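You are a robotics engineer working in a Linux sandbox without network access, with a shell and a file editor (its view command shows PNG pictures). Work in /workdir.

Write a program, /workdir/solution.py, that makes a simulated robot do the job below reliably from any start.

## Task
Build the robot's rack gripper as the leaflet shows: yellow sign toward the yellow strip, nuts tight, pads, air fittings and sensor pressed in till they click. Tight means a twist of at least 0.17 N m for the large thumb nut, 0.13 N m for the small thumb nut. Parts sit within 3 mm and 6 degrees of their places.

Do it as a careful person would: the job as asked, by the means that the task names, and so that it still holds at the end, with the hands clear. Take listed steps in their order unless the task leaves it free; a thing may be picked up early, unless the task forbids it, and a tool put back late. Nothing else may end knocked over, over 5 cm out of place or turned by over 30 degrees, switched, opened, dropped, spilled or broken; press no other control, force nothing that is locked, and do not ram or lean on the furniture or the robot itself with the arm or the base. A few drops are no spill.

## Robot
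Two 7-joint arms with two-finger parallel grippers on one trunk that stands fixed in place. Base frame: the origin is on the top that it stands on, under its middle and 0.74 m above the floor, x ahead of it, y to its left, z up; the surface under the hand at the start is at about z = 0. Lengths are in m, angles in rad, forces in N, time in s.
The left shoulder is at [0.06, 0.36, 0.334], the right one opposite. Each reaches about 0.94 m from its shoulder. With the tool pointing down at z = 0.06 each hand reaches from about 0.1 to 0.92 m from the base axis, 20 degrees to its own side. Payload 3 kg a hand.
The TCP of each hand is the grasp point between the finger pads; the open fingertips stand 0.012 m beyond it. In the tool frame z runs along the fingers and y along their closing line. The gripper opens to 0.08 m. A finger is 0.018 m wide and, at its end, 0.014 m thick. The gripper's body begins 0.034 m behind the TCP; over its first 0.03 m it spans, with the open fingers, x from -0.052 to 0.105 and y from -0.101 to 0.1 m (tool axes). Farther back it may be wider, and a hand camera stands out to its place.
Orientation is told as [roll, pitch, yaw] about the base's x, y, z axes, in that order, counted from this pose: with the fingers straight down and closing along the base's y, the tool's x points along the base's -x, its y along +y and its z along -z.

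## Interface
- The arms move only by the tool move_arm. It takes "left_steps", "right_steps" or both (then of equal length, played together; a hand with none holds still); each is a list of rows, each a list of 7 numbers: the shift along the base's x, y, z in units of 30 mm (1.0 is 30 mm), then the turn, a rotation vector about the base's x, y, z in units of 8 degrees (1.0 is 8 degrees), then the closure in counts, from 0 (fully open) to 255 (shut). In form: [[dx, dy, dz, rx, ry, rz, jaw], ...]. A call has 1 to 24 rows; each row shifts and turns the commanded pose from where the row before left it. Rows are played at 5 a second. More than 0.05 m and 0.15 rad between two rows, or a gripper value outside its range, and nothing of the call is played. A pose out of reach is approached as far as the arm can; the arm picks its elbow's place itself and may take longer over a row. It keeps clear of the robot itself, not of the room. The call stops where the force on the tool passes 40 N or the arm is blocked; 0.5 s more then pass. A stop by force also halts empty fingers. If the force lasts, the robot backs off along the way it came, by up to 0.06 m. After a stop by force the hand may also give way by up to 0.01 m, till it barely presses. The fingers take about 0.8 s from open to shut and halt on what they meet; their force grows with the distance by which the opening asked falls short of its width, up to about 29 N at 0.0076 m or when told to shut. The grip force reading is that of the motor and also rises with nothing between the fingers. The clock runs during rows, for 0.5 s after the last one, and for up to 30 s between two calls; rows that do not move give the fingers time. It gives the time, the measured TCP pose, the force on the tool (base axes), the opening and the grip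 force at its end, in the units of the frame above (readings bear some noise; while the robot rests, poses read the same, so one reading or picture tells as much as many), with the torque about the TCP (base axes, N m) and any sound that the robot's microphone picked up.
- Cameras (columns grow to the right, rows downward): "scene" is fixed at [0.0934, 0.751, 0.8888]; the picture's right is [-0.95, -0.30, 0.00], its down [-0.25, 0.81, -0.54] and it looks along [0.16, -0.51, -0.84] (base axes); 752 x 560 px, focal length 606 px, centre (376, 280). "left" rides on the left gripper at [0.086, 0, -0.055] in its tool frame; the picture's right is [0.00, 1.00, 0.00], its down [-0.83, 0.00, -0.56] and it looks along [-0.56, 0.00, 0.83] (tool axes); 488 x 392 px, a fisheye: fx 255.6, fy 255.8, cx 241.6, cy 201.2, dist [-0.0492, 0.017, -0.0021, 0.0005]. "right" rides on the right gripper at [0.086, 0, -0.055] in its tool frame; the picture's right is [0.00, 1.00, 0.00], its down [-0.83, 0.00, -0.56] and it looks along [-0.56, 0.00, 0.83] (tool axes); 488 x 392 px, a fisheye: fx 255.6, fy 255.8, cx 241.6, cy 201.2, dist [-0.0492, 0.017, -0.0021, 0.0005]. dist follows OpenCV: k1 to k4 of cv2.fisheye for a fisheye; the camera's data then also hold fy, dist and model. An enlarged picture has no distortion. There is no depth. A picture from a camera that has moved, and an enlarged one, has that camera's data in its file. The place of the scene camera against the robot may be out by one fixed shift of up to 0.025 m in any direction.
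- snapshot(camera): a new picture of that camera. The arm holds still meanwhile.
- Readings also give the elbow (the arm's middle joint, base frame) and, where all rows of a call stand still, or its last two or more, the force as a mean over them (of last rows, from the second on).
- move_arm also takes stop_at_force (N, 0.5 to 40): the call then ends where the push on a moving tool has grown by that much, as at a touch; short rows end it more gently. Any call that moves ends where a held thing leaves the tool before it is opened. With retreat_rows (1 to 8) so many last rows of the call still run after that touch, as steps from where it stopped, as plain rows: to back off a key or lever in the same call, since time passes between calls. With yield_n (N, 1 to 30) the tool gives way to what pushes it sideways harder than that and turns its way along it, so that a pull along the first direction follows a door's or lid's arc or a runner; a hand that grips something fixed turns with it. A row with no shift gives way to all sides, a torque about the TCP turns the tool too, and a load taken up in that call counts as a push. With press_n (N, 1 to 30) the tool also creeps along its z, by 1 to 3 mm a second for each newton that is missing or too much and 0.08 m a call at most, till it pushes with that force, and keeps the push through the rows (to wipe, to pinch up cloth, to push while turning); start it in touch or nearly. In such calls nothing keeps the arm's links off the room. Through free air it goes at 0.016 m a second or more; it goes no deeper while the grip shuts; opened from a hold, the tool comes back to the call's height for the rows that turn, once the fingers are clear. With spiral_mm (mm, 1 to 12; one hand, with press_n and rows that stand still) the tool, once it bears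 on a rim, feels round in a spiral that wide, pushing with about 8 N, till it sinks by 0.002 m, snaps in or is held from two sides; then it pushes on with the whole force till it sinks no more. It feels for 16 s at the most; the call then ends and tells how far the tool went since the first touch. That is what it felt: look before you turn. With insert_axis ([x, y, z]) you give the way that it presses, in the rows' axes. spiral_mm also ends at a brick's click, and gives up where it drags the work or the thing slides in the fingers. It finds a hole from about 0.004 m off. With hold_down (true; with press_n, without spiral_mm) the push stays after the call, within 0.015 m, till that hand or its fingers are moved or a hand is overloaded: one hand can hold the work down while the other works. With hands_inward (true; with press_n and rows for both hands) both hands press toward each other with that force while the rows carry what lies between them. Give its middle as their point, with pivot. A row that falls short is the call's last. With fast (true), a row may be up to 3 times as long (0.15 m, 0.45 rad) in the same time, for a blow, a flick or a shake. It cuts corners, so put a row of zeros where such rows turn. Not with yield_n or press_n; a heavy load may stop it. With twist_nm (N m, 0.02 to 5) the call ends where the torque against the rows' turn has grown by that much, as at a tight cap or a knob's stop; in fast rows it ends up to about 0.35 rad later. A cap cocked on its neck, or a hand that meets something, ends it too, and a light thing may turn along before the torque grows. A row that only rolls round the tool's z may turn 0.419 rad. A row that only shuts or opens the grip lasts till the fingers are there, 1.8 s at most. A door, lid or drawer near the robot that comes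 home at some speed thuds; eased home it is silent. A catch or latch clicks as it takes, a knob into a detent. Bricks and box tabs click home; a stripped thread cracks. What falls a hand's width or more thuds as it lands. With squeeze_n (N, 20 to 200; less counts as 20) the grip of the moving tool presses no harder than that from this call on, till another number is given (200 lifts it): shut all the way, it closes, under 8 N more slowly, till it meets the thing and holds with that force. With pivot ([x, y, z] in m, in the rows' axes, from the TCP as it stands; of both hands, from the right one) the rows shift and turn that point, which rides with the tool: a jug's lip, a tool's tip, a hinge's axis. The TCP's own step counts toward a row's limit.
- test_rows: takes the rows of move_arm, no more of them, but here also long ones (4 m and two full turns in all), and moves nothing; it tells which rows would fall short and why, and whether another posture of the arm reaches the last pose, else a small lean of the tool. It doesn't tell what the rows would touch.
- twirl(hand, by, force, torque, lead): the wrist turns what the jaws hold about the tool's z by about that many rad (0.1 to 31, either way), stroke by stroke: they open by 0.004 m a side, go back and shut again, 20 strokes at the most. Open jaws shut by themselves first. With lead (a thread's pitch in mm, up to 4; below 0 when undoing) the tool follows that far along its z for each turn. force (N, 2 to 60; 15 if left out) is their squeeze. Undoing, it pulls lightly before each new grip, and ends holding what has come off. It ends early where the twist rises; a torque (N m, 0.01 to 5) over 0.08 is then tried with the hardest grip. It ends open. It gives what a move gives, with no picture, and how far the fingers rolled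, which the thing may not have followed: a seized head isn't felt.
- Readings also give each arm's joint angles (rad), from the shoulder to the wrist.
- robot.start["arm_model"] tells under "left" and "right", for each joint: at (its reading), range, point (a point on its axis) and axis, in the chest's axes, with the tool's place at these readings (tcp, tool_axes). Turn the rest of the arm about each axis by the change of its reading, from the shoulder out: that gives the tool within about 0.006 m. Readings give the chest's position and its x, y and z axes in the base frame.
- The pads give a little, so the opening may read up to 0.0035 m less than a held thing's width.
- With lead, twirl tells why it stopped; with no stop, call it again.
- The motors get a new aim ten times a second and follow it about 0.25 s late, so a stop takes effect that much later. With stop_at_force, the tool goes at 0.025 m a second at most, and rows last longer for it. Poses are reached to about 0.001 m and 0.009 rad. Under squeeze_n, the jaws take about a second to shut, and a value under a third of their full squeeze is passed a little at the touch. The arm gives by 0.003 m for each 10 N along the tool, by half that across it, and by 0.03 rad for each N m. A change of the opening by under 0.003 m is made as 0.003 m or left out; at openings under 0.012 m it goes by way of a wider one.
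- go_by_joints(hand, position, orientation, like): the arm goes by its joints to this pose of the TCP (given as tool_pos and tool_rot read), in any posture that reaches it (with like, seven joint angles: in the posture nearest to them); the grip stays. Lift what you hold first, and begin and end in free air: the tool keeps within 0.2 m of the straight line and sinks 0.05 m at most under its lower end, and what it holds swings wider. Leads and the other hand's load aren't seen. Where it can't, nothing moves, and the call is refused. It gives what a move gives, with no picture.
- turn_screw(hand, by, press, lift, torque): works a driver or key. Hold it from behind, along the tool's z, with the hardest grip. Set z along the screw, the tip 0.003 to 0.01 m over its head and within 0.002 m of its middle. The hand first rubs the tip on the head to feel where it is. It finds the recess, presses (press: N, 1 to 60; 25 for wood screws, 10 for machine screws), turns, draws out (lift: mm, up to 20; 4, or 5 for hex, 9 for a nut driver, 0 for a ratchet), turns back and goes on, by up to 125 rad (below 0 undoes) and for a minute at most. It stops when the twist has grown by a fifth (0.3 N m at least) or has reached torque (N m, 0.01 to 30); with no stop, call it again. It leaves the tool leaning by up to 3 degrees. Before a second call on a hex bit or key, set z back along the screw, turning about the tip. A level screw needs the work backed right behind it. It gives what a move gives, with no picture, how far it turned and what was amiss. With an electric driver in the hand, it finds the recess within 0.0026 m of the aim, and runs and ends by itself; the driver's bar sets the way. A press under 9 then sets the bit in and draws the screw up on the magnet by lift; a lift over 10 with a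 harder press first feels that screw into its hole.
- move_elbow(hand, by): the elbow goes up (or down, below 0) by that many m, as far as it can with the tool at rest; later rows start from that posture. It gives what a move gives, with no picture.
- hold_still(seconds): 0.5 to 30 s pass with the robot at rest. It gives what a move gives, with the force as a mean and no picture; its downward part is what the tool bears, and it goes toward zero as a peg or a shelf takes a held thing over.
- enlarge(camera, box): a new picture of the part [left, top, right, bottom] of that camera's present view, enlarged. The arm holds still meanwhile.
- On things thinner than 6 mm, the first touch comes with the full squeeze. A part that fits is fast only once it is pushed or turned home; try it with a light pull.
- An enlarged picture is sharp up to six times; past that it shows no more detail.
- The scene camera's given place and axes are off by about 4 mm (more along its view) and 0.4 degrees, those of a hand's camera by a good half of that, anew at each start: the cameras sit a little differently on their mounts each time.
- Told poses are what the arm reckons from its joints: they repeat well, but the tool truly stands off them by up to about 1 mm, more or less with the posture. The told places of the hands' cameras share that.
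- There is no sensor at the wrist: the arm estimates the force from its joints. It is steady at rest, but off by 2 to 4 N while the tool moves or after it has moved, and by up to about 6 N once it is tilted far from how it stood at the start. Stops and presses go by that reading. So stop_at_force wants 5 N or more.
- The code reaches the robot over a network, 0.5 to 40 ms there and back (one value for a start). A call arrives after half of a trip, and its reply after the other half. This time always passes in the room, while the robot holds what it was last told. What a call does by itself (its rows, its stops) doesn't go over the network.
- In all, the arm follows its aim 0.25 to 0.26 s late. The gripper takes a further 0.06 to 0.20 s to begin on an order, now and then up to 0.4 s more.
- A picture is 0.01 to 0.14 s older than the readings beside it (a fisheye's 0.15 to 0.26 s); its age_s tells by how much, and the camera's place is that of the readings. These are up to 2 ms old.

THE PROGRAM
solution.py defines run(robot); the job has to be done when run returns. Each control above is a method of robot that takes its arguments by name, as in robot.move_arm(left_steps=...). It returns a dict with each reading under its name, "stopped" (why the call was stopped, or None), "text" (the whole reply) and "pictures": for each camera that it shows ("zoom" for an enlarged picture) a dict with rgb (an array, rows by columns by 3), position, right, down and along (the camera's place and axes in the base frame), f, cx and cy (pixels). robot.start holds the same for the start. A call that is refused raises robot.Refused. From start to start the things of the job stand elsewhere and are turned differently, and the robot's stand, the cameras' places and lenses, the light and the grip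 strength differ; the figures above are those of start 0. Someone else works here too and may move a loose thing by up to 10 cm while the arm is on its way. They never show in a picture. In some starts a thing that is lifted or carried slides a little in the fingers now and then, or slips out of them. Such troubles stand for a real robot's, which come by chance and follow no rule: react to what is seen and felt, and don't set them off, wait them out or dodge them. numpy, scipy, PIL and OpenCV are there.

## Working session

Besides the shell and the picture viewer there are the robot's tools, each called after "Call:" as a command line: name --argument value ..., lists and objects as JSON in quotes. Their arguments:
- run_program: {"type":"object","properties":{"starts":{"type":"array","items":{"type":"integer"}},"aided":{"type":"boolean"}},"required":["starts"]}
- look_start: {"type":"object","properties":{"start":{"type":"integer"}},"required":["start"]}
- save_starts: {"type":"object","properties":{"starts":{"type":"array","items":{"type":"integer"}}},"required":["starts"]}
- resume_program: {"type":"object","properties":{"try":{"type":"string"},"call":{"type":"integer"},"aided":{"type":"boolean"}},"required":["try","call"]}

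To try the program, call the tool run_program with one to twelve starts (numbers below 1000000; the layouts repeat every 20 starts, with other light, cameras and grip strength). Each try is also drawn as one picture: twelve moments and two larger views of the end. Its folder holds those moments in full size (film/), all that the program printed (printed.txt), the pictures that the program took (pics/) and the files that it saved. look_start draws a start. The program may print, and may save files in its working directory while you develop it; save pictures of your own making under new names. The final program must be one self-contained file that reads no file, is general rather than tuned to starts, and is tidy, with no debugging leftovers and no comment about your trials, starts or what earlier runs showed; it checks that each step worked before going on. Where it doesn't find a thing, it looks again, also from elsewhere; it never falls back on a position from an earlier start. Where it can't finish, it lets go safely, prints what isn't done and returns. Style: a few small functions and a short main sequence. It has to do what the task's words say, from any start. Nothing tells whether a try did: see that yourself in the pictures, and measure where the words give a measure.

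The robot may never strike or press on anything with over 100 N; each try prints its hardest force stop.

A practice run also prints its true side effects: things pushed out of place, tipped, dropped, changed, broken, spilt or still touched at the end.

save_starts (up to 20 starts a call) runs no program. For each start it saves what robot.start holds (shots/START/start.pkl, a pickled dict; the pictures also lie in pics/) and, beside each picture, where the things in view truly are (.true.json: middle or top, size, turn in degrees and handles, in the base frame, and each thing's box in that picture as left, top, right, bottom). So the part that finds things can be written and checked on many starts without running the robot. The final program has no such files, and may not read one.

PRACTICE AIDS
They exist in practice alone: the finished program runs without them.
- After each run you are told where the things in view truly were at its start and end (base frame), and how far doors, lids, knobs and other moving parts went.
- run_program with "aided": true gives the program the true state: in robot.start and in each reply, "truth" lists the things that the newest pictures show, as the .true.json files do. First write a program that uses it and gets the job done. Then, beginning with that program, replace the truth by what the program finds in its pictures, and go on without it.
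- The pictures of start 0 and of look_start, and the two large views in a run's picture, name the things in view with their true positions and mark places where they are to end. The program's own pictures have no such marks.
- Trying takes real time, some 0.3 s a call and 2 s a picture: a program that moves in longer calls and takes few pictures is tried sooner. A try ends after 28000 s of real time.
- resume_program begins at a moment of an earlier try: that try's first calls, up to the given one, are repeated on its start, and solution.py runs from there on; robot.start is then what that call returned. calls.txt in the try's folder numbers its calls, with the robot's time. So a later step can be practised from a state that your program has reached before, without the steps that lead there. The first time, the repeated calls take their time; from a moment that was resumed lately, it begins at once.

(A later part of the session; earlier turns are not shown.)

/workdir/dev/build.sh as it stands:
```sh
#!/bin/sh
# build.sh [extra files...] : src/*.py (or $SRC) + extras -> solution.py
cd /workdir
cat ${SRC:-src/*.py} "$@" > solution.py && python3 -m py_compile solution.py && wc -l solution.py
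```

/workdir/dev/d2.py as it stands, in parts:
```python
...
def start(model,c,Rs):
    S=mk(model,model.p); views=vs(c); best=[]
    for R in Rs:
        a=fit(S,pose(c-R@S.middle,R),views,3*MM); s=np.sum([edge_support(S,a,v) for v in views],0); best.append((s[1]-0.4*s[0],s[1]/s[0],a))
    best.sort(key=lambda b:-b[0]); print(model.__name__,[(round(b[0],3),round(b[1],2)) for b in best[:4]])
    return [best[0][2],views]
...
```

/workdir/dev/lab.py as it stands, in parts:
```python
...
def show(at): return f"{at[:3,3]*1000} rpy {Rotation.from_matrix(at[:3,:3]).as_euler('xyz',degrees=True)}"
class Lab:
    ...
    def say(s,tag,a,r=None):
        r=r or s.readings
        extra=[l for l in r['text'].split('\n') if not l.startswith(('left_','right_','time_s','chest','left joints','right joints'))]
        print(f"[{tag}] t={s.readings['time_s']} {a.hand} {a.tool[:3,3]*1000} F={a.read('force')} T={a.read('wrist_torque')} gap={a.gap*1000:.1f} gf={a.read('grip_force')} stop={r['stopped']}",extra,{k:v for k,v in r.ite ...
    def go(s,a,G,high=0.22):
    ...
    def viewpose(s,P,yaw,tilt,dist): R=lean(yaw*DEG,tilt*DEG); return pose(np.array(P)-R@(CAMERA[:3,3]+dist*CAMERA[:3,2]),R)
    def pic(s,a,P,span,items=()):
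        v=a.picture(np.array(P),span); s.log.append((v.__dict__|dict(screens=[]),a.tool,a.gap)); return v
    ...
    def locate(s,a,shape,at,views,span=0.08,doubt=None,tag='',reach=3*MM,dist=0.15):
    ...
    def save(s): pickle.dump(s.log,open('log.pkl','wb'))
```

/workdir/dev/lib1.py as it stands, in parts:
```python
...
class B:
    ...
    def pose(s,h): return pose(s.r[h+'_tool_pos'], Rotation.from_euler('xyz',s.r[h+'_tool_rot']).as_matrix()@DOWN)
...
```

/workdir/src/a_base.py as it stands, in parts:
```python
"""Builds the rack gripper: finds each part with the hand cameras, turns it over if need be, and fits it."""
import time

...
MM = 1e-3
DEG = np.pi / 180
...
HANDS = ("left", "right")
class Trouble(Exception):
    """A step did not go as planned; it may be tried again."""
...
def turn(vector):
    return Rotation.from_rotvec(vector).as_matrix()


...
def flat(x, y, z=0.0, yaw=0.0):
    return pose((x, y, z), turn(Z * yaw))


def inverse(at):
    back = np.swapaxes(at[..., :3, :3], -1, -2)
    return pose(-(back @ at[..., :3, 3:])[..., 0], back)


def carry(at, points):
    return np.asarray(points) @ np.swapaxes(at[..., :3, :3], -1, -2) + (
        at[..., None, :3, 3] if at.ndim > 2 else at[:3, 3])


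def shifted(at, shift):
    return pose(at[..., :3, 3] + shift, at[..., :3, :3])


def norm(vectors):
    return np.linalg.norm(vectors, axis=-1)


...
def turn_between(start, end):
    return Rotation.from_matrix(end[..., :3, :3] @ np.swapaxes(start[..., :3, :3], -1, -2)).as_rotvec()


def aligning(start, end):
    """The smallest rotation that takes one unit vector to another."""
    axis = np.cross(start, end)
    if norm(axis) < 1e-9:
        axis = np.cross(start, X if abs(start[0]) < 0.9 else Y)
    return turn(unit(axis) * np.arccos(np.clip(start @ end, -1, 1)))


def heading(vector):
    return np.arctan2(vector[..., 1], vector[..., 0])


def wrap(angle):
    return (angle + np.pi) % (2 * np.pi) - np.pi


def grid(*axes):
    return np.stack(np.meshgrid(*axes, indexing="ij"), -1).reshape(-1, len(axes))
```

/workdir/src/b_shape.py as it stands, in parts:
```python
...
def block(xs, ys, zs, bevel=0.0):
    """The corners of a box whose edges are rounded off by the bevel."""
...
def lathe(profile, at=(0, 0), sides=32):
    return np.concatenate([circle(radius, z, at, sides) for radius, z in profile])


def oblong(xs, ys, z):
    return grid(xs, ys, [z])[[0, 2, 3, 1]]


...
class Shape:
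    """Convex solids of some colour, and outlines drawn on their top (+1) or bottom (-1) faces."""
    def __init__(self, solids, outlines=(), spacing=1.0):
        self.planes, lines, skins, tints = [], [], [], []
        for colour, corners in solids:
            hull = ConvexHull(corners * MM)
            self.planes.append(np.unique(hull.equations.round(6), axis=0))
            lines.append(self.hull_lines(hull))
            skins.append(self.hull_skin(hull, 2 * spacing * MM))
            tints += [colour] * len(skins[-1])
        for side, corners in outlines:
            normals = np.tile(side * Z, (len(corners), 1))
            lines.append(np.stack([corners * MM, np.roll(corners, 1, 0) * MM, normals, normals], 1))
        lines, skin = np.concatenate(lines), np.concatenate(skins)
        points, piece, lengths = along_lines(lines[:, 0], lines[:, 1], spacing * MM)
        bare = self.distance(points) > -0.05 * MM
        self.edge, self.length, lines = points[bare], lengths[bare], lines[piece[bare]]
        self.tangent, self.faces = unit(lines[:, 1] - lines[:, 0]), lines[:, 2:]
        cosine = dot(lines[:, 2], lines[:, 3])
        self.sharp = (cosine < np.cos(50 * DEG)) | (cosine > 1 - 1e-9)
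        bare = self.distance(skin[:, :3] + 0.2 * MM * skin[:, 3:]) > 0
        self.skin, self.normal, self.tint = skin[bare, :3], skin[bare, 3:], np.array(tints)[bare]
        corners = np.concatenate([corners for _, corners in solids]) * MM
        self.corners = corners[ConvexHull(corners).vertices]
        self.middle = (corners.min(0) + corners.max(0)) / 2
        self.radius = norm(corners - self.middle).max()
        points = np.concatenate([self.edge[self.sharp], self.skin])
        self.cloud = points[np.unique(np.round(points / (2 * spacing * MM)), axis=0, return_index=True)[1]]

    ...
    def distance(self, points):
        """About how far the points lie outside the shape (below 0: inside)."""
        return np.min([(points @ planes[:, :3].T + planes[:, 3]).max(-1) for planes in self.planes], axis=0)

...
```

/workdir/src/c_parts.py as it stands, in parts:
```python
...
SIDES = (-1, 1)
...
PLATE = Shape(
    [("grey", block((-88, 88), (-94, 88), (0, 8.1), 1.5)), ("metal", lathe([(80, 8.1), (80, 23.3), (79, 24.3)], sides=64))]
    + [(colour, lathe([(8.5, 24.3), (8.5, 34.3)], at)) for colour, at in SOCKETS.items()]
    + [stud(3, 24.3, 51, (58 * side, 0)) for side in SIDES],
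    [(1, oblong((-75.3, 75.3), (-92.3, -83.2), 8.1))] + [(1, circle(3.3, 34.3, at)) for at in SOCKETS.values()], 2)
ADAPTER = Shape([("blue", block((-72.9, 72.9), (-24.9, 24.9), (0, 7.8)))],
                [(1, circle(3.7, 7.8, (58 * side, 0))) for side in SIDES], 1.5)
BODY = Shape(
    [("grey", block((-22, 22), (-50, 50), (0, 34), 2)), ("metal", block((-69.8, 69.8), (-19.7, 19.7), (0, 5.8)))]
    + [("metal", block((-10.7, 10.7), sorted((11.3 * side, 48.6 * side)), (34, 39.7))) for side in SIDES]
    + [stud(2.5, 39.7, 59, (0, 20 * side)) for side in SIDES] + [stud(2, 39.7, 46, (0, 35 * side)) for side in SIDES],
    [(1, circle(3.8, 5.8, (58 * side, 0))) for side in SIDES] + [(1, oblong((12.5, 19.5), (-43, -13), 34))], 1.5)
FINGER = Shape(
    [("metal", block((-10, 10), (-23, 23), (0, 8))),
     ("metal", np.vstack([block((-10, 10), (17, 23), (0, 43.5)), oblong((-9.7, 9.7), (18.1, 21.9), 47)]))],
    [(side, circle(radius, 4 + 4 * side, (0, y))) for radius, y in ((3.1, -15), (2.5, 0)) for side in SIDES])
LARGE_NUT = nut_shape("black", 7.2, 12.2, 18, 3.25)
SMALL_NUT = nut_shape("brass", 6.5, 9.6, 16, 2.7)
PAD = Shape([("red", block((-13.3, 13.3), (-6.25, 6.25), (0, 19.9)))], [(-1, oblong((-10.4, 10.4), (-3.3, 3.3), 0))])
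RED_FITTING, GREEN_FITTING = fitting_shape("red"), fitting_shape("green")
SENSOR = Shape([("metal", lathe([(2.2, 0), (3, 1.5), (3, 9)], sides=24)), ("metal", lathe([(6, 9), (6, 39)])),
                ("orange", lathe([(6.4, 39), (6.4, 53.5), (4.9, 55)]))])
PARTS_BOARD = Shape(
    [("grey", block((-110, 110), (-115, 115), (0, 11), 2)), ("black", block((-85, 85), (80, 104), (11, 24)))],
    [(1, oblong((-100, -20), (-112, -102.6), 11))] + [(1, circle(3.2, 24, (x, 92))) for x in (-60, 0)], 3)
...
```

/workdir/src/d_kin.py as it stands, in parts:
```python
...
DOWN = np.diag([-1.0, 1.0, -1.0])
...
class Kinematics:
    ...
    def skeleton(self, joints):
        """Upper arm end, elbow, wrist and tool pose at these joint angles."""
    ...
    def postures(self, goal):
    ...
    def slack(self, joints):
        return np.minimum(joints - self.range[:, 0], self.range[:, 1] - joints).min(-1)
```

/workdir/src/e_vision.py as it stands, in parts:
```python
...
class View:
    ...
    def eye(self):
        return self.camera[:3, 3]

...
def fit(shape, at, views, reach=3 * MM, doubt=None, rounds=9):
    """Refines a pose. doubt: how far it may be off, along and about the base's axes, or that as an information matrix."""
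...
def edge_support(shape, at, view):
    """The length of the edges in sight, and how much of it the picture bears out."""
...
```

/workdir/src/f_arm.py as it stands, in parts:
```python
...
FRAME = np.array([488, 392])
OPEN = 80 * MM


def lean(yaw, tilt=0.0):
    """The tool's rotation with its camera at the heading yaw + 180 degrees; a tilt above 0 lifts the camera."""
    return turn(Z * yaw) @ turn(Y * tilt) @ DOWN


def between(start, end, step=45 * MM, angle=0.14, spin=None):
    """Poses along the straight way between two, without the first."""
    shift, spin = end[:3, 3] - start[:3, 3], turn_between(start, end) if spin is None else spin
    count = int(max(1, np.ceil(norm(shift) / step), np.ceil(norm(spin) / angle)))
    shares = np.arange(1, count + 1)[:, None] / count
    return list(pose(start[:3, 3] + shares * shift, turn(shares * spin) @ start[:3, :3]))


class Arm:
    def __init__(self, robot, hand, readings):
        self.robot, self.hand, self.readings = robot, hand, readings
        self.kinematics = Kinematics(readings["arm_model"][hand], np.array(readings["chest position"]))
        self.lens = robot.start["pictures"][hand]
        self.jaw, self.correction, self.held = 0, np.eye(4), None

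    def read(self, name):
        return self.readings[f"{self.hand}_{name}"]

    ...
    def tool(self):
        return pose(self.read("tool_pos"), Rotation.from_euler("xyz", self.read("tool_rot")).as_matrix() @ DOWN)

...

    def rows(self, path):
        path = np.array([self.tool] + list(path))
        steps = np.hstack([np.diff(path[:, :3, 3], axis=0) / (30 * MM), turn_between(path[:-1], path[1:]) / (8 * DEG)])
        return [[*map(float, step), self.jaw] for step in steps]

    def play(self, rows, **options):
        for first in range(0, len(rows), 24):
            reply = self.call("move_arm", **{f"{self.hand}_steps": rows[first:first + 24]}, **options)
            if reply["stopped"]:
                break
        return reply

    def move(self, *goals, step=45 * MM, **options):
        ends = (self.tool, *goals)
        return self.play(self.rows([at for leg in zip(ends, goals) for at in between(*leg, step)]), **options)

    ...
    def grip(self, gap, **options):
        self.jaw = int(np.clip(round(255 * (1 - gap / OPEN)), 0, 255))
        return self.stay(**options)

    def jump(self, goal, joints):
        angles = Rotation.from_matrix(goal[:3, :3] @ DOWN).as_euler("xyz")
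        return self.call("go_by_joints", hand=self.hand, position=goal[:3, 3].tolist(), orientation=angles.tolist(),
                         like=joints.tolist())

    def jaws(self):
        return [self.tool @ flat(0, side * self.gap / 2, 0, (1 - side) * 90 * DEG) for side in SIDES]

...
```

View /workdir/dev/a.png

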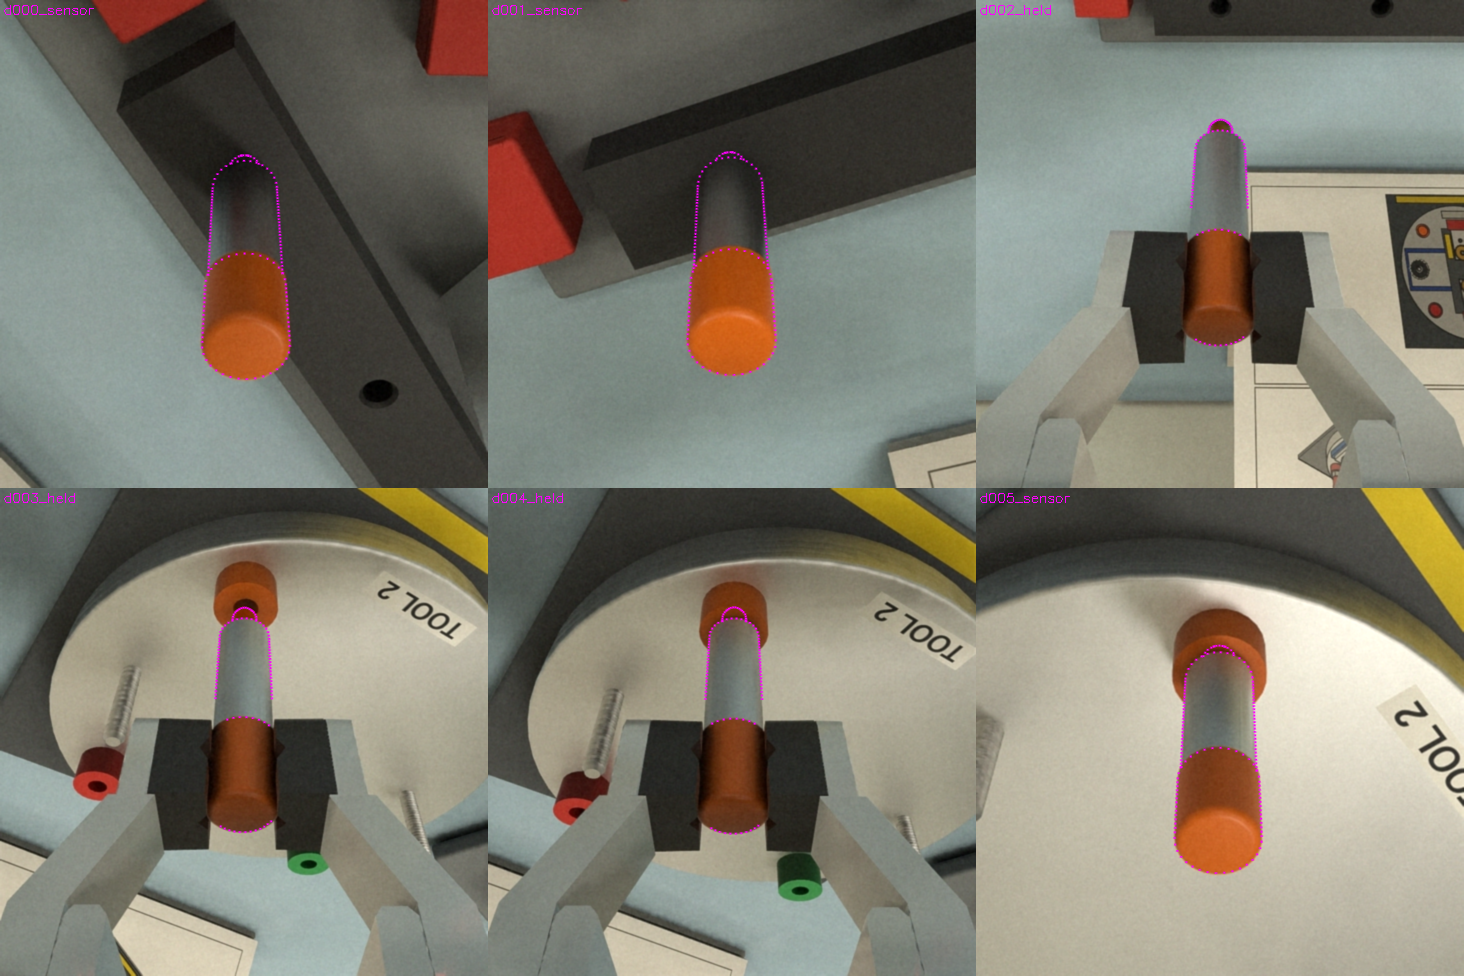

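```bash
cd /workdir && cat > dev/x2.py <<'E'

CORR={'left':[0.669,0.442,2.080,-0.068,0.144,-0.077],'right':[0.095,0.355,-0.892,0.158,-0.112,0.019]}
def run(robot):
    b=Lab(robot,CORR); L,R=b.L,b.R
    plate=flat(.3831,.1949,-.0009,-83.48*DEG)
    b.say('start',R)
    for k in range(6):
        r=R.play([[0,0,-1/30,0,0,0,R.jaw]]+[[0,0,0,0,0,0,R.jaw]]*2); b.say('down',R,r)
        if r['stopped'] or abs(R.read('force')[2])>33 or 'click' in r['text']: break
    print(r['text'][-400:])
    r=R.grip(0.03); b.say('open',R,r); R.move(shifted(R.tool,Z*0.08))
    at=b.locate(R,SENSOR,plate@flat(0.046,-0.047,0.0253),[(60,0)],doubt=[.001,.001,.005]+[.02]*3,tag='sensor',dist=0.2); print(show(inverse(plate)@at))
    # green fitting
    c=np.array([0.421,-0.226,0.007]); b.go(R,b.viewpose(c,0,20,0.17)); v=b.pic(R,c,0.08)
    cands=[pose(c,turn(Z*y*DEG)@turn(Y*90*DEG))@pose(-GREEN_FITTING.middle) for y in range(0,360,15)]
    cands=[fit(GREEN_FITTING,a,[v],2*MM,[.002,.002,.0005,.03,.03,.2]) for a in cands]
    at=max(cands,key=lambda a:edge_support(GREEN_FITTING,a,v)[1]); ax=at[:3,2]; print('axis',ax)
    yaw=heading(ax)/DEG
    at=b.locate(R,GREEN_FITTING,at,[(0,10),(70,0)],tag='green',reach=1.5*MM); ax=at[:3,2]; print('axis',ax,repr(at.tolist()))
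    b.save()
E
dev/build.sh dev/const.py dev/lab.py dev/x2.py
```

```text
640 solution.py
```

Call:
resume_program --try "007_start0" --call 75 --aided true

```text
start 0: the program ran to its end; ended at 97 s after 20 calls; force stops 0; side effects: none; picture: runs/008_start0/film.png
truly, at the start (base frame, m): tool plate middle [0.38, 0.195, 0.026], turned -83.0 degrees; adapter plate middle [0.4, 0.431, 0.022], turned -107.0 degrees; gripper body middle [0.299, 0.533, 0.041], turned -117.0 degrees; gripper finger middle [0.386, 0.027, 0.035], turned 116.0 degrees; gripper finger middle [0.406, -0.03, 0.035], turned -159.0 degrees; large thumb nut middle [0.223, -0.042, 0.009], turned 169.0 degrees; small thumb nut middle [0.29, -0.175, 0.008], turned 178.0 degrees; finger pad middle [0.389, -0.106, 0.018], turned -30.0 degrees; large thumb nut middle [0.216, 0.004, 0.009], turned 10.0 degrees; small thumb nut middle [0.22, -0.176, 0.008], turned -134.0 degrees; finger pad middle [0.435, -0.144, 0.018], turned 179.0 degrees; green air fitting middle [0.421, -0.226, 0.007], turned 132.0 degrees; red air fitting middle [0.334, -0.112, 0.018], turned 168.0 degrees; rack sensor middle [0.444, -0.1, 0.043], turned -90.0 degrees; gripper leaflet middle [0.643, 0.116, 0.133], turned -91.0 degrees; finger parts board middle [0.352, -0.04, 0.012], turned -90.0 degrees
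truly, at the end (base frame, m): tool plate middle [0.38, 0.195, 0.026], turned -83.0 degrees; adapter plate middle [0.4, 0.431, 0.022], turned -107.0 degrees; gripper body middle [0.299, 0.533, 0.041], turned -117.0 degrees; gripper finger middle [0.386, 0.027, 0.035], turned 116.0 degrees; gripper finger middle [0.406, -0.03, 0.035], turned -159.0 degrees; large thumb nut middle [0.223, -0.042, 0.009], turned 169.0 degrees; small thumb nut middle [0.29, -0.175, 0.008], turned 178.0 degrees; finger pad middle [0.389, -0.106, 0.018], turned -30.0 degrees; large thumb nut middle [0.216, 0.004, 0.009], turned 10.0 degrees; small thumb nut middle [0.22, -0.176, 0.008], turned -134.0 degrees; finger pad middle [0.435, -0.144, 0.018], turned 179.0 degrees; green air fitting middle [0.421, -0.226, 0.007], turned 132.0 degrees; red air fitting middle [0.334, -0.114, 0.018], turned -108.0 degrees; rack sensor middle [0.342, 0.144, 0.053], turned -50.0 degrees; finger parts board middle [0.352, -0.04, 0.012], turned -90.0 degrees; gripper leaflet middle [0.643, 0.116, 0.133], turned -91.0 degrees
[start] t=77.2 right [342.7 145.9  76.3] F=[-2.0, -2.3, 16.4] T=[-0.11, -0.03, 0.05] gap=12.1 gf=29.3 stop=None [] {}
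[down] t=78.3 right [342.6 145.5  75.3] F=[-5.2, -7.9, 21.5] T=[0.08, -0.01, 0.02] gap=12.1 gf=28.9 stop=None ['heard: snap'] {'heard': 'snap'}
[down] t=79.5 right [342.6 145.5  75.3] F=[-4.7, -8.2, 20.9] T=[0.12, -0.07, 0.03] gap=12.1 gf=29.3 stop=None [] {}
[down] t=80.6 right [342.6 145.5  75.3] F=[-5.2, -9.2, 23.4] T=[0.07, -0.03, 0.04] gap=12.1 gf=29.5 stop=None [] {}
[down] t=81.7 right [342.6 145.5  75.3] F=[-5.7, -10.1, 25.7] T=[0.05, -0.01, 0.04] gap=12.1 gf=29.7 stop=None [] {}
[down] t=82.9 right [342.7 145.6  75.2] F=[-6.0, -10.6, 27.6] T=[0.04, -0.02, 0.07] gap=12.1 gf=28.5 stop=None [] {}
[down] t=84.0 right [342.6 145.6  74.6] F=[-6.8, -11.7, 29.7] T=[0.06, -0.1, 0.07] gap=12.1 gf=28.6 stop=None [] {}
 [-6.76, -11.53, 29.38]
right_wrist_torque: [0.06, -0.1, 0.07]
right_finger_gap: 0.0121
right_grip_force: 28.6
right_joint angles: [0.572, 0.572, 0.476, 2.079, -0.473, 0.6, 0.689]
right_elbow: [0.2351, -0.2021, 0.5599]
right joints allow a turn about the tool's z of: [2.269, -4.712]
chest position: [-0.0, 0.0001, 0.3339]
chest axes: [[1.0, 0.0, 0.0003], [0.0, 1.0, 0.0001], [-0.0003, -0.0001, 1.0]]
[open] t=85.8 right [342.3 145.1  74.6] F=[-1.3, -0.3, 1.5] T=[0.12, -0.14, 0.08] gap=30.1 gf=0.0 stop=None [] {}
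sensor at [341.06 143.11  26.  ] rpy [ -0.07   0.04 -83.53] [[0.109, 0.095]]
[ 46.68 -47.65  26.9 ] rpy [-0.07  0.04 -0.05]
axis [-0.87 -0.49 -0.01]
green at [ 436.7  -217.79    6.78] rpy [102.84  84.95 -47.34] [[0.152, 0.105], [0.152, 0.123]]
axis [-0.87 -0.5  -0.02] [[0.059700938278088256, 0.49465759242492485, -0.8670349844297477, 0.43670467876098623], [-0.06479906711398555, -0.8648317987045684, -0.4978624718238744, -0.21779154674266318], [-0.9961108767952859, 0.08590591484757018, -0.01957791930540428, 0.00677799459427679], [0.0, 0.0, 0.0, 1.0]]
```

```bash
cd /workdir && python3 - <<'E'
s=open('src/b_shape.py').read()
s=s.replace('''        self.planes, lines, skins, tints = [], [], [], []
''','''        self.solids = [corners * MM for _, corners in solids]
        self.planes, lines, skins, tints = [], [], [], []
''').replace('''        corners = np.concatenate([corners for _, corners in solids]) * MM
''','''        corners = np.concatenate(self.solids)
''')
open('src/b_shape.py','w').write(s)
E
cat >> src/c_parts.py <<'E'
LEAFLET = Shape([("white", np.vstack([oblong((-210, 210), (-105, 95), 0), oblong((-210, 210), (-105, 95), 5),
                                      oblong((-210, 210), (42, 46), 265)]))], spacing=5)
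BODY_BOARD = Shape([("grey", block((-100, 100), (-115, 115), (0, 11), 2))], spacing=3)


def round_clamps(width, low, high):
    return [(turn(Z * angle) @ X, width, (0, 0, low), (0, 0, high)) for angle in np.arange(12) * 15 * DEG]


def grips_of(axis, width, low, high):
    """Tool poses that close along an axis on a patch of the part; each with the width and how poor its hold is."""
    patch = grid(*[np.linspace(a, b, min(9, int(b - a) + 1)) for a, b in zip(low, high)]) * MM
    middle, first = patch.mean(0), np.cross(axis, Z) if abs(axis[2]) < 0.5 else X
    frame = np.array([first, axis, np.cross(first, axis)]).T
    offsets = np.stack(np.meshgrid([-8, -4, 0, 4, 8], 0, [1, 3.5, 6, 8, 10, 12, 15, 18]), -1).reshape(-1, 3) * MM
    grips = pose(middle, turn(np.arange(72)[:, None] * 5 * DEG * axis) @ frame)[:, None] @ pose(-offsets)
    grips = grips.reshape(-1, 4, 4)
    local = carry(inverse(grips), patch)
    depth = np.minimum(9 * MM - abs(local[..., 0]), 8.5 * MM - abs(local[..., 2] - 3.5 * MM))
    share = np.clip(depth / (3 * MM) + 0.3, 0, 1).mean(1)
    share, off_middle = share / share.max(), np.tile(norm(offsets - 3.5 * MM * Z), 72)
    grips, flaw = grips[share > 0.25], (3 * (1 - share) ** 2 + off_middle / (30 * MM))[share > 0.25]
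    return np.concatenate([grips, grips @ flat(0, 0, 0, np.pi)]), np.full(2 * len(grips), width * MM), np.tile(flaw, 2)


class Kind:
    """A sort of thing. twins: how many turns about its z leave it the same; rests: its axes that may point up."""

    def __init__(self, name, shape, count=1, twins=1, clamps=(), rests=()):
        self.name, self.shape, self.count, self.clamps, self.rests = name, shape, count, clamps, rests
        self.twins = pose(rotation=turn(np.arange(twins)[:, None] * 2 * np.pi / twins * Z))

    @cached_property
    def grips(self):
        return [np.concatenate(column) for column in zip(*[grips_of(*clamp) for clamp in self.clamps])]


ROUND = 24
FITTING_CLAMPS = round_clamps(12.6, 17, 29) + [(Z, 35, (-2, -2, 17.5), (2, 2, 17.5))]
KINDS = {kind.name: kind for kind in (
    Kind("tool plate", PLATE),
    Kind("gripper leaflet", LEAFLET),
    Kind("finger parts board", PARTS_BOARD),
    Kind("gripper body board", BODY_BOARD, twins=2),
    Kind("adapter plate", ADAPTER, 1, 2, [(Y, 49.8, (-9, 0, 0), (9, 0, 7.8))], [Z]),
    Kind("gripper body", BODY, 1, 1, [(X, 44, (0, -9, 16), (0, 9, 32))], [Z]),
    Kind("red air fitting", RED_FITTING, 1, ROUND, FITTING_CLAMPS, [Y]),
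    Kind("green air fitting", GREEN_FITTING, 1, ROUND, FITTING_CLAMPS, [Y]),
    Kind("rack sensor", SENSOR, 1, ROUND, round_clamps(12.8, 39, 53) + round_clamps(12, 20, 36), [Y]),
    Kind("large thumb nut", LARGE_NUT, 2, ROUND, round_clamps(24.4, 7, 17) + [(Z, 18, (-5, -5, 9), (5, 5, 9))], [Z, Y]),
    Kind("small thumb nut", SMALL_NUT, 2, ROUND, round_clamps(19.2, 7, 15) + [(Z, 16, (-5, -5, 8), (5, 5, 8))], [Z, Y]),
    Kind("gripper finger", FINGER, 2, 1, [(Y, 6, (-9, 20, 24), (9, 20, 42)), (X, 20, (0, 17, 22), (0, 23, 42)),
                                          (X, 20, (0, -4, 0), (0, 20, 8)), (Z, 8, (-9, -20, 4), (9, -4, 4))], [Z, X, -X, -Y]),
    Kind("finger pad", PAD, 2, 2, [(X, 26.6, (0, -5, 3), (0, 5, 19)), (Y, 12.5, (-9, 0, 3), (9, 0, 19)),
                                   (Z, 19.9, (-9, -5, 10), (9, 5, 10))], [Z, Y]))}


class Thing:
    def __init__(self, kind, at):
        self.kind, self.shape, self.at, self.fitted = kind, kind.shape, at, False

    @property
    def middle(self):
        return carry(self.at, self.shape.middle)
E
sed -i 's/^import time$/import time\nfrom functools import cached_property, lru_cache/' src/a_base.py
cat > src/g_room.py <<'E'


# ---------------------------------------------------------------- room to move

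CORNER, CELLS = np.array([-0.1, -0.9]), np.array([1000, 1800])


def shell(xs, ys, zs, spacing):
    """Points all over the faces of a box."""
    limits = np.array([xs, ys, zs], float)
    points = grid(*[np.linspace(low, high, int(np.ceil((high - low) / spacing)) + 1) for low, high in limits])
    return points[(points[:, :, None] == limits).any((1, 2))] * MM


JAW_POINTS = np.concatenate([shell((-9, 9), (0, 14.5), (-5, 12), 2.5), shell((-11, 11), (8, 21), (-14, -5), 3),
                             shell((-11, 11), (11, 27), (-34, -14), 3.5)])
HAND_POINTS = np.concatenate(
    [shell((-21, 21), (-104, 104), (-75, -34), 7), shell((-32, 32), (-104, 104), (-150, -75), 14),
     shell((-53, -28), (-17, 17), (-81, -44), 6), shell((70, 93), (-17, 17), (-90, -48), 7),
     shell((93, 107), (-17, 17), (-80, -54), 7), shell((20, 75), (-17, 17), (-100, -65), 10),
     lathe([(55, z) for z in range(-150, -300, -15)], sides=20) * MM])


def jaw_points(gap):
    points = JAW_POINTS + Y * gap / 2
    return np.concatenate([points, points * (1, -1, 1)])


@lru_cache(maxsize=400)
def stamps(shape, at):
    """The height of each solid of a shape, as patches of the millimetre grid."""
    at, patches = np.frombuffer(at).reshape(4, 4), []
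    for corners, planes in zip(shape.solids, shape.planes):
        cells = (carry(at, corners)[:, :2] - CORNER) / MM
        low, high = np.clip([np.floor(cells.min(0)), np.ceil(cells.max(0)) + 1], 0, CELLS).astype(int)
        points = grid(*map(np.arange, low, high)) * MM + CORNER
        top, bottom = np.full(len(points), np.inf), np.full(len(points), -np.inf)
        for normal, offset in zip(planes[:, :3] @ at[:3, :3].T, planes[:, 3]):
            level = (normal @ at[:3, 3] - offset - points @ normal[:2]) / (normal[2] if abs(normal[2]) > 1e-6 else 1e-6)
            top, bottom = (top, np.maximum(bottom, level)) if normal[2] < -1e-6 else (np.minimum(top, level), bottom)
        patches.append((tuple(map(slice, low, high)), np.where(top > bottom, top, 0).reshape(high - low)))
    return patches


class Relief:
    """How high some things stand on the table. From a pose that is clear of it, the way straight up is clear too."""

    def __init__(self, things):
        self.widened = {0: np.zeros(CELLS, np.float32)}
        for thing in things:
            for window, heights in stamps(thing.shape, thing.at.tobytes()):
                self.widened[0][window] = np.maximum(self.widened[0][window], heights)

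    def height(self, points, margin=0):
        """The greatest height within margin (mm) of each point."""
        if margin not in self.widened:
            form = cv2.MORPH_ELLIPSE if 1 < margin < 7 else cv2.MORPH_RECT
            self.widened[margin] = cv2.dilate(self.widened[0], cv2.getStructuringElement(form, (2 * margin + 1,) * 2))
        cells = np.clip(((points[..., :2] - CORNER) / MM + 0.5).astype(int), 0, CELLS - 1)
        return self.widened[margin][cells[..., 0], cells[..., 1]]

    def room(self, points, margin=0):
        return (points[..., 2] - self.height(points, margin)).min(-1)

    def admits(self, tool, gap, margin=1):
        return (self.room(carry(tool, jaw_points(gap)), margin) > 0.6 * MM
                and self.room(carry(tool, HAND_POINTS), margin + 3) > (1 + margin) * MM)
E
cat > dev/load.py <<'E'
import glob,pickle,json,sys
exec(''.join(open(f).read() for f in sorted(glob.glob('/workdir/src/*.py'))))
np.set_printoptions(precision=2,suppress=True,linewidth=170)
E
cat > dev/t1.py <<'E'
import time; t=time.time()
exec(open('dev/load.py').read()); print(time.time()-t, len(JAW_POINTS),len(HAND_POINTS))
for k in KINDS.values():
    if k.clamps: t=time.time(); print(k.name,len(k.grips[0]),round(time.time()-t,2))
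t=time.time(); th=[Thing(k,flat(0.1+0.05*i,-0.6+0.1*i,0,0.3)) for i,k in enumerate(KINDS.values())]; r=Relief(th); print(time.time()-t)
t=time.time(); r=Relief(th); print(time.time()-t)
t=time.time(); print(r.admits(pose((0.3,0.1,0.3),DOWN),0.03)); print(time.time()-t)
t=time.time(); print(r.admits(pose((0.3,0.1,0.3),DOWN),0.03)); print(time.time()-t)
cv2.imwrite('dev/a.png',np.clip(r.widened[0]*3000,0,255).astype(np.uint8))
E
OPENBLAS_NUM_THREADS=1 python3 dev/t1.py
```

```text
0.8939089775085449 670 1960
adapter plate 4396 0.01
gripper body 4752 0.01
red air fitting 52928 0.03
green air fitting 52928 0.04
rack sensor 100896 0.07
large thumb nut 53664 0.04
small thumb nut 54240 0.05
gripper finger 18716 0.04
finger pad 13600 0.03
0.2223963737487793
0.00494837760925293
True
0.0305631160736084
True
0.0004506111145019531
```

```bash
cd /workdir && cat >> src/d_kin.py <<'E'

    def easiest(self, goal):
        """The least strained posture that reaches a pose: its strain (inf if there is none) and its joint angles."""
        joints = self.postures(goal)
        if not len(joints):
            return np.inf, None
        _, elbow, wrist, _ = self.skeleton(joints)
        strain = (12 * np.maximum(0.35 - self.slack(joints), 0) ** 2 + 4 * np.maximum(0.52 - elbow[:, 2], 0)
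                  + 0.1 * joints[:, 2] ** 2 + 0.12 * joints[:, 4] ** 2 + 20 * np.maximum(0.12 - wrist[:, 2], 0))
        strain[self.slack(joints) < 0.06] = np.inf
        return strain.min(), joints[strain.argmin()]
E
python3 - <<'E'
s=open('/workdir/src/f_arm.py').read()
s=s.replace('''        self.jaw, self.correction, self.held = 0, np.eye(4), None
''','''        self.side = 1 if hand == "left" else -1
        self.jaw, self.correction, self.strains = 0, np.eye(4), {}
        self.held = self.hold = None
''')
s=s.replace('''    def rows(self, path):
        path = np.array([self.tool] + list(path))
''','''    def strain(self, goal, asked=False):
        """How hard a pose is to reach (inf: too hard), by the arm's model or, if asked, by the robot's word too."""
        key = np.round(goal[:3] * (12, 12, 12, 60)).astype(int).tobytes()
        if key not in self.strains:
            self.strains[key] = self.kinematics.easiest(goal)[0]
        if asked and not any(word in self.test([goal]) for word in (IN_REACH, OTHER_POSTURE)):
            self.strains[key] = np.inf
        return self.strains[key]

    def test(self, path):
        return self.robot.test_rows(**{f"{self.hand}_steps": self.rows(path)})["text"]

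    def rows(self, path):
        path = np.array([self.tool] + list(path))
''')
s=s.replace('''OPEN = 80 * MM
''','''OPEN = 80 * MM
IN_REACH, OTHER_POSTURE = "every row is in reach", "another posture of the arm reaches"
''')
s=s.replace('''def between(start, end, step=45 * MM, angle=0.14, spin=None):
    """Poses along the straight way between two, without the first."""
    shift, spin = end[:3, 3] - start[:3, 3], turn_between(start, end) if spin is None else spin
    count = int(max(1, np.ceil(norm(shift) / step), np.ceil(norm(spin) / angle)))
''','''def yaw_and_tilt(tool):
    """A tool's rotation as a tilt (a level rotation vector) followed by a yaw."""
    rotation = tool[:3, :3] @ DOWN
    tilt = aligning(Z, rotation[:, 2])
    yaw = heading((tilt.T @ rotation)[:, 0])
    return yaw, turn(-Z * yaw) @ Rotation.from_matrix(tilt).as_rotvec()


def between(start, end, step=45 * MM):
    """Poses along the straight way between two, without the first."""
    shift, spin = end[:3, 3] - start[:3, 3], turn_between(start, end)
    count = int(max(1, np.ceil(norm(shift) / step), np.ceil(norm(spin) / 0.14)))
''')
s=s.replace('''    def jaws(self):''','''    def arc(self, goal, height, other_way=False):
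        """Poses up to a height, round the arm's base and down to a goal; the wrist unwinds, unless told the other way."""
        ends = []
        for at in (self.tool, goal):
            offset, (yaw, tilt) = at[:3, 3] - self.kinematics.shoulder, yaw_and_tilt(at)
            bearing, middle = heading(offset), heading(offset) - self.side * 45 * DEG
            ends.append([bearing, norm(offset[:2]), max(at[2, 3], height), middle + wrap(yaw - middle), *tilt])
        ends = np.array(ends)
        ends[1, 3] -= other_way * np.copysign(2 * np.pi, ends[1, 3] - ends[0, 3])
        count = int(np.clip(np.ceil(max(abs(ends[1] - ends[0]) / (0.25, 0.15, 0.15, 0.5, 0.5, 0.5, 1))), 1, 14))
        path = [pose((*(self.kinematics.shoulder + turn(Z * bearing) @ X * radius)[:2], z), turn(Z * yaw) @ turn(tilt) @ DOWN)
                for bearing, radius, z, yaw, *tilt in np.linspace(*ends, count + 1)]
        return path[int(height <= self.tool[2, 3]):] + [goal] * int(height > goal[2, 3])

    def outline(self):
        """Points on the hand and on what it holds, in the tool's frame."""
        load = [carry(self.hold, self.held.shape.cloud[::4])] if self.held else []
        return np.concatenate([HAND_POINTS[::2], jaw_points(self.gap)[::3], *load])

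    def jaws(self):''')
open('/workdir/src/f_arm.py','w').write(s)
E
cat > src/h_bench.py <<'E'


# ---------------------------------------------------------------- both arms among the things

FRAME_POSTS = [Thing(Kind("robot", Shape([("white", lathe([(radius, 0), (radius, 420)], at))], spacing=10)), np.eye(4))
               for radius, at in ((75, (20, 0)), (80, (60, 360)), (80, (60, -360)))]


class Bench:
    def __init__(self, robot):
        readings = dict(robot.start)
        self.arms = [Arm(robot, hand, readings) for hand in HANDS]
        self.things, self.busy, self.reliefs = [], None, {}

    def all(self, name):
        return [thing for thing in self.things if thing.kind.name == name]

    def relief(self, *without):
        things = [thing for thing in self.things + FRAME_POSTS if thing not in (*without, *(arm.held for arm in self.arms))]
        key = b"".join(thing.at.tobytes() for thing in things)
        self.reliefs[key] = self.reliefs.pop(key, None) or Relief(things)
        self.reliefs = dict(list(self.reliefs.items())[-4:])
        return self.reliefs[key]

    def park(self, arm):
        self.travel(arm, pose((0.25, 0.68 * arm.side, 0.42), lean(45 * DEG * arm.side)), 0.3)

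    def use(self, arm):
        """Takes the other arm out of this one's way."""
        other = self.arms[arm is self.arms[0]]
        if self.busy is not arm:
            self.park(other)
        self.busy = arm

    def is_clear(self, arm, path):
        """Whether the hand and its load keep off everything on the way, the straight ways up and down aside."""
        path = [at for leg in zip([arm.tool] + path, path) if norm((leg[1] - leg[0])[:2]).max() > 1e-6
                for at in [leg[0]] + between(*leg, 12 * MM)]
        return not path or self.relief().room(carry(np.array(path), arm.outline()), 7).min() > 7 * MM

    def travel(self, arm, goal, lowest=0.0, then=()):
        """Goes to a pose in free air, as low as is safe, in a posture that also reaches the poses that are to follow."""
        for other_way in (False, True):
            paths = (arm.arc(goal, height, other_way) for height in np.arange(lowest, 0.45, 0.02))
            path = next((path for path in paths if self.is_clear(arm, path)), None)
            if path and IN_REACH in arm.test([*path, *then]):
                break
        else:
            path = self.change_posture(arm, goal, then)
        if arm.move(*path)["stopped"]:
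            raise Trouble(f"the {arm.hand} arm was stopped on its way: {arm.readings['stopped']}")

    def change_posture(self, arm, goal, then):
        """Goes by the joints, high over everything, to above a goal; gives the rest of the way."""
        above = shifted(goal, Z * max(0, 0.4 - goal[2, 3]))
        above = above if arm.strain(above) < np.inf else pose(above[:3, 3], lean(yaw_and_tilt(goal)[0]))
        joints = arm.kinematics.easiest([goal, *then][-1])[1]
        if joints is None:
            raise Trouble(f"the {arm.hand} arm does not reach its goal")
        arm.move(shifted(arm.tool, Z * max(0, 0.4 - arm.tool[2, 3])))
        arm.jump(above, joints)
        path = [pose(above[:3, 3] - 0.1 * Z, goal[:3, :3]), goal] if goal[2, 3] < 0.3 else [goal]
        if not self.is_clear(arm, path) or IN_REACH not in arm.test([*path, *then]):
            raise Trouble(f"the {arm.hand} arm finds no way to its goal")
        return path
E
cat > src/j_plan.py <<'E'


# ---------------------------------------------------------------- choosing a grip

HAND_CORNERS = HAND_POINTS[ConvexHull(HAND_POINTS).vertices][::2]
Move = namedtuple("Move", "cost thing arm grip width opening goal")


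def tilt_of(tools):
    return np.arccos(np.clip(-tools[..., 2, 2], -1, 1))


def roughly_clear(relief, tools, widths):
    tips = grid((-9 * MM, 9 * MM), SIDES, [12 * MM]) * (1 + Y * (np.reshape(widths, (-1, 1, 1)) / 2 + 8 * MM - 1))
    return (relief.room(carry(tools, tips), 1) > 0.6 * MM) & (relief.room(carry(tools, HAND_CORNERS), 4) > 2 * MM)


@lru_cache(maxsize=None)
def fouls(kind, index):
    """Whether a grip touches its part with more than the pads."""
    grip, width = kind.grips[0][index], kind.grips[1][index]
    for points, gap in ((jaw_points(width + 1.6 * MM), 0), (HAND_POINTS, 3 * MM)):
        points = carry(grip, points)
        points = points[norm(points - kind.shape.middle) < kind.shape.radius + gap]
        if len(points) and kind.shape.distance(points).min() < gap:
            return True
    return False


def tightness(relief, tool, width):
    """What it costs to have the open hand at a pose (inf: no room), and how far it may be open there."""
    for cost, spare, margin in ((0, 16, 4), (0.2, 10, 4), (0.5, 10, 1), (0.7, 16, 1), (1.0, 6, 1)):
        opening = max(width + spare * MM, 13 * MM)
        if relief.admits(tool, opening, margin):
            return cost, opening
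    return np.inf, None


def candidates(bench, thing, stances, steepest):
    """Grips that may do, the most promising first: the cost so far, the grip's number and its goals."""
    grips, widths, flaws = thing.kind.grips
    picks = thing.at @ grips
    usable = np.nonzero((tilt_of(picks) < 62 * DEG) & (abs(picks[:, 2, 1]) < 0.6))[0]
    usable = usable[roughly_clear(bench.relief(), picks[usable], widths[usable] + 2 * MM)]
    costs = flaws[usable] + tilt_of(picks[usable]) ** 2 + 3 * abs(picks[usable, 2, 1])
    found = []
    for extra, goals in stances:
        places = goals[0] @ grips[usable]
        fine = (tilt_of(places) < steepest) & (abs(places[:, 2, 1]) < 0.2)
        fine[fine] = carry(places[fine], HAND_CORNERS)[..., 2].min(-1) > 2 * MM
        found += [(cost, index, goals) for cost, index in zip((costs + extra + tilt_of(places) ** 2)[fine], usable[fine])]
    return sorted(found, key=lambda option: option[0])


def plan_move(bench, thing, stances, steepest=62 * DEG, wanted=lambda move: True):
    """The easiest way to take a thing to a goal, or None. stances: a cost and goals that differ by yaw and shift only."""
    here, rest, best = bench.relief(), bench.relief(thing), []
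    for cost, index, goals in candidates(bench, thing, stances, steepest)[:6000]:
        limit = best[3].cost if len(best) > 3 else np.inf
        if cost > limit:
            break
        grip, width = thing.kind.grips[0][index], thing.kind.grips[1][index]
        pick, places = thing.at @ grip, goals @ grip
        arms = [(arm.strain(pick) + 0.3 * (arm is not bench.busy), arm) for arm in bench.arms]
        if cost + min(strain for strain, _ in arms) >= limit or not rest.admits(pick, width):
            continue
        cramp, opening = tightness(here, pick, width)
        if cost + cramp >= limit or fouls(thing.kind, index):
            continue
        ways = [(cost + cramp + strain + arm.strain(places[number]), arm, number)
                for number in np.nonzero(roughly_clear(rest, places, width))[0]
                for strain, arm in arms if cost + cramp + strain < limit]
        moves = [Move(total + tightness(rest, places[number], width)[0], thing, arm, grip, width, opening, goals[number])
                 for total, arm, number in sorted(ways, key=lambda way: way[0])[:12] if total < limit]
        best = sorted(best + [move for move in moves if move.cost < limit], key=lambda move: move.cost)[:12]
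    return next((move for move in best if wanted(move)), None)
E
sed -i 's/^import time$/import time\nfrom collections import namedtuple/' src/a_base.py
cat > dev/t1.py <<'E'
exec(open('dev/load.py').read())
class Rb: start=pickle.load(open('shots/0/start.pkl','rb'))
b=Bench(Rb)
def up(n,x,y,z,yaw): 
    k=KINDS[n]; t=Thing(k,flat(x*MM,y*MM,z*MM,yaw*DEG)); b.things.append(t); return t
def ly(n,x,y,z,yaw):
    k=KINDS[n]; t=Thing(k,pose(np.array([x,y,z])*MM,turn(Z*yaw*DEG)@turn(X*90*DEG))@pose(-k.shape.middle)); b.things.append(t); return t
P=up('tool plate',383,195,0,-83.4); up('finger parts board',352,-40,0,-90); up('gripper leaflet',643,116,0,-91); up('gripper body board',335,450,0,-107)
A=up('adapter plate',400,431,18,-107); B=up('gripper body',299,533,11,-117); F=up('gripper finger',386,27,11,116); up('gripper finger',406,-30,11,-159)
N=up('large thumb nut',223,-42,0,0); up('large thumb nut',216,4,0,0); S=up('rack sensor',444,-100,15,0)
G=ly('green air fitting',421,-226,6.8,-60); R=ly('red air fitting',334,-112,17.8,168); D=ly('finger pad',389,-106,17.3,-30); ly('finger pad',435,-144,17.3,179)
def T(th,goal,steep=62):
    t=time.time(); m=plan_move(b,th,[(0,P.at@goal@th.kind.twins)],steep*DEG)
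    if m is None: print(th.kind.name,None,time.time()-t); return
    f=lambda T:(np.round(yaw_and_tilt(T)[0]/DEG),np.round(yaw_and_tilt(T)[1]/DEG),T[:3,3]*1000)
    print(th.kind.name,round(time.time()-t,2),'cost',round(m.cost,2),m.arm.hand,m.width,m.opening,f(th.at@m.grip),f(m.goal@m.grip),m.grip[:3,3]*1000); th.at=m.goal
T(G,flat(-.046,.047,.0253)); T(R,flat(.046,.047,.0253)); T(S,flat(.046,-.047,.0253)); T(A,flat(0,0,.0243),10); T(B,flat(0,0,.0323),10); T(N,flat(.058,0,.0383),3)
T(F,flat(0,.035,.0723)); T(D,flat(0,.055,.103))
E
OPENBLAS_NUM_THREADS=1 python3 dev/t1.py
```

```text
green air fitting 0.69 cost 2.49 left 0.0126 0.0286 (np.float64(30.0), array([ -0., -30.,   0.]), array([ 415.77, -229.02,   15.73])) (np.float64(67.0), array([ 0., 60.,  0.]), array([427.95, 254.29,  48.84])) [ 0.    8.93 23.54]
red air fitting None 0.23588109016418457
rack sensor 4.79 cost 0.31 right 0.0128 0.0288 (np.float64(-60.0), array([0., 0., 0.]), array([ 444. , -100. ,   64.5])) (np.float64(-8.0), array([0., 0., 0.]), array([341.6, 143.9,  74.8])) [-0.   0.  49.5]
adapter plate 0.32 cost 1.15 left 0.0498 0.0658 (np.float64(73.0), array([-0.,  5.,  0.]), array([400.25, 431.83,  31.86])) (np.float64(-83.0), array([0., 5., 0.]), array([383.1 , 194.13,  38.16])) [-0.87  0.   13.86]
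gripper body 0.65 cost 1.35 left 0.044 0.06 (np.float64(153.0), array([ 0., -5.,  0.]), array([299.62, 532.68,  42.97])) (np.float64(-173.0), array([-0., -5.,  0.]), array([383.69, 195.08,  64.27])) [ 0.    0.7  31.97]
large thumb nut 0.51 cost 0.81 left 0.024399999999999998 0.0344 (np.float64(-0.0), array([0., 0., 0.]), array([223. , -42. ,  15.5])) (np.float64(-68.0), array([0., 0., 0.]), array([389.67, 137.38,  53.8 ])) [-0.   0.  15.5]
gripper finger 0.45 cost 0.31 left 0.006 0.022 (np.float64(116.0), array([0., 0., 0.]), array([368.02,  18.23,  47.5 ])) (np.float64(-83.0), array([0., 0., 0.]), array([437.64, 201.32, 108.8 ])) [-0.  20.  36.5]
finger pad 0.35 cost 2.95 left 0.026600000000000002 0.0366 (np.float64(-120.0), array([-0., 45.,  0.]), array([ 386.35, -110.58,   27.2 ])) (np.float64(-173.0), array([ -0., -45.,   0.]), array([447.47, 202.46, 118.24])) [ 0.    9.9  15.24]
```

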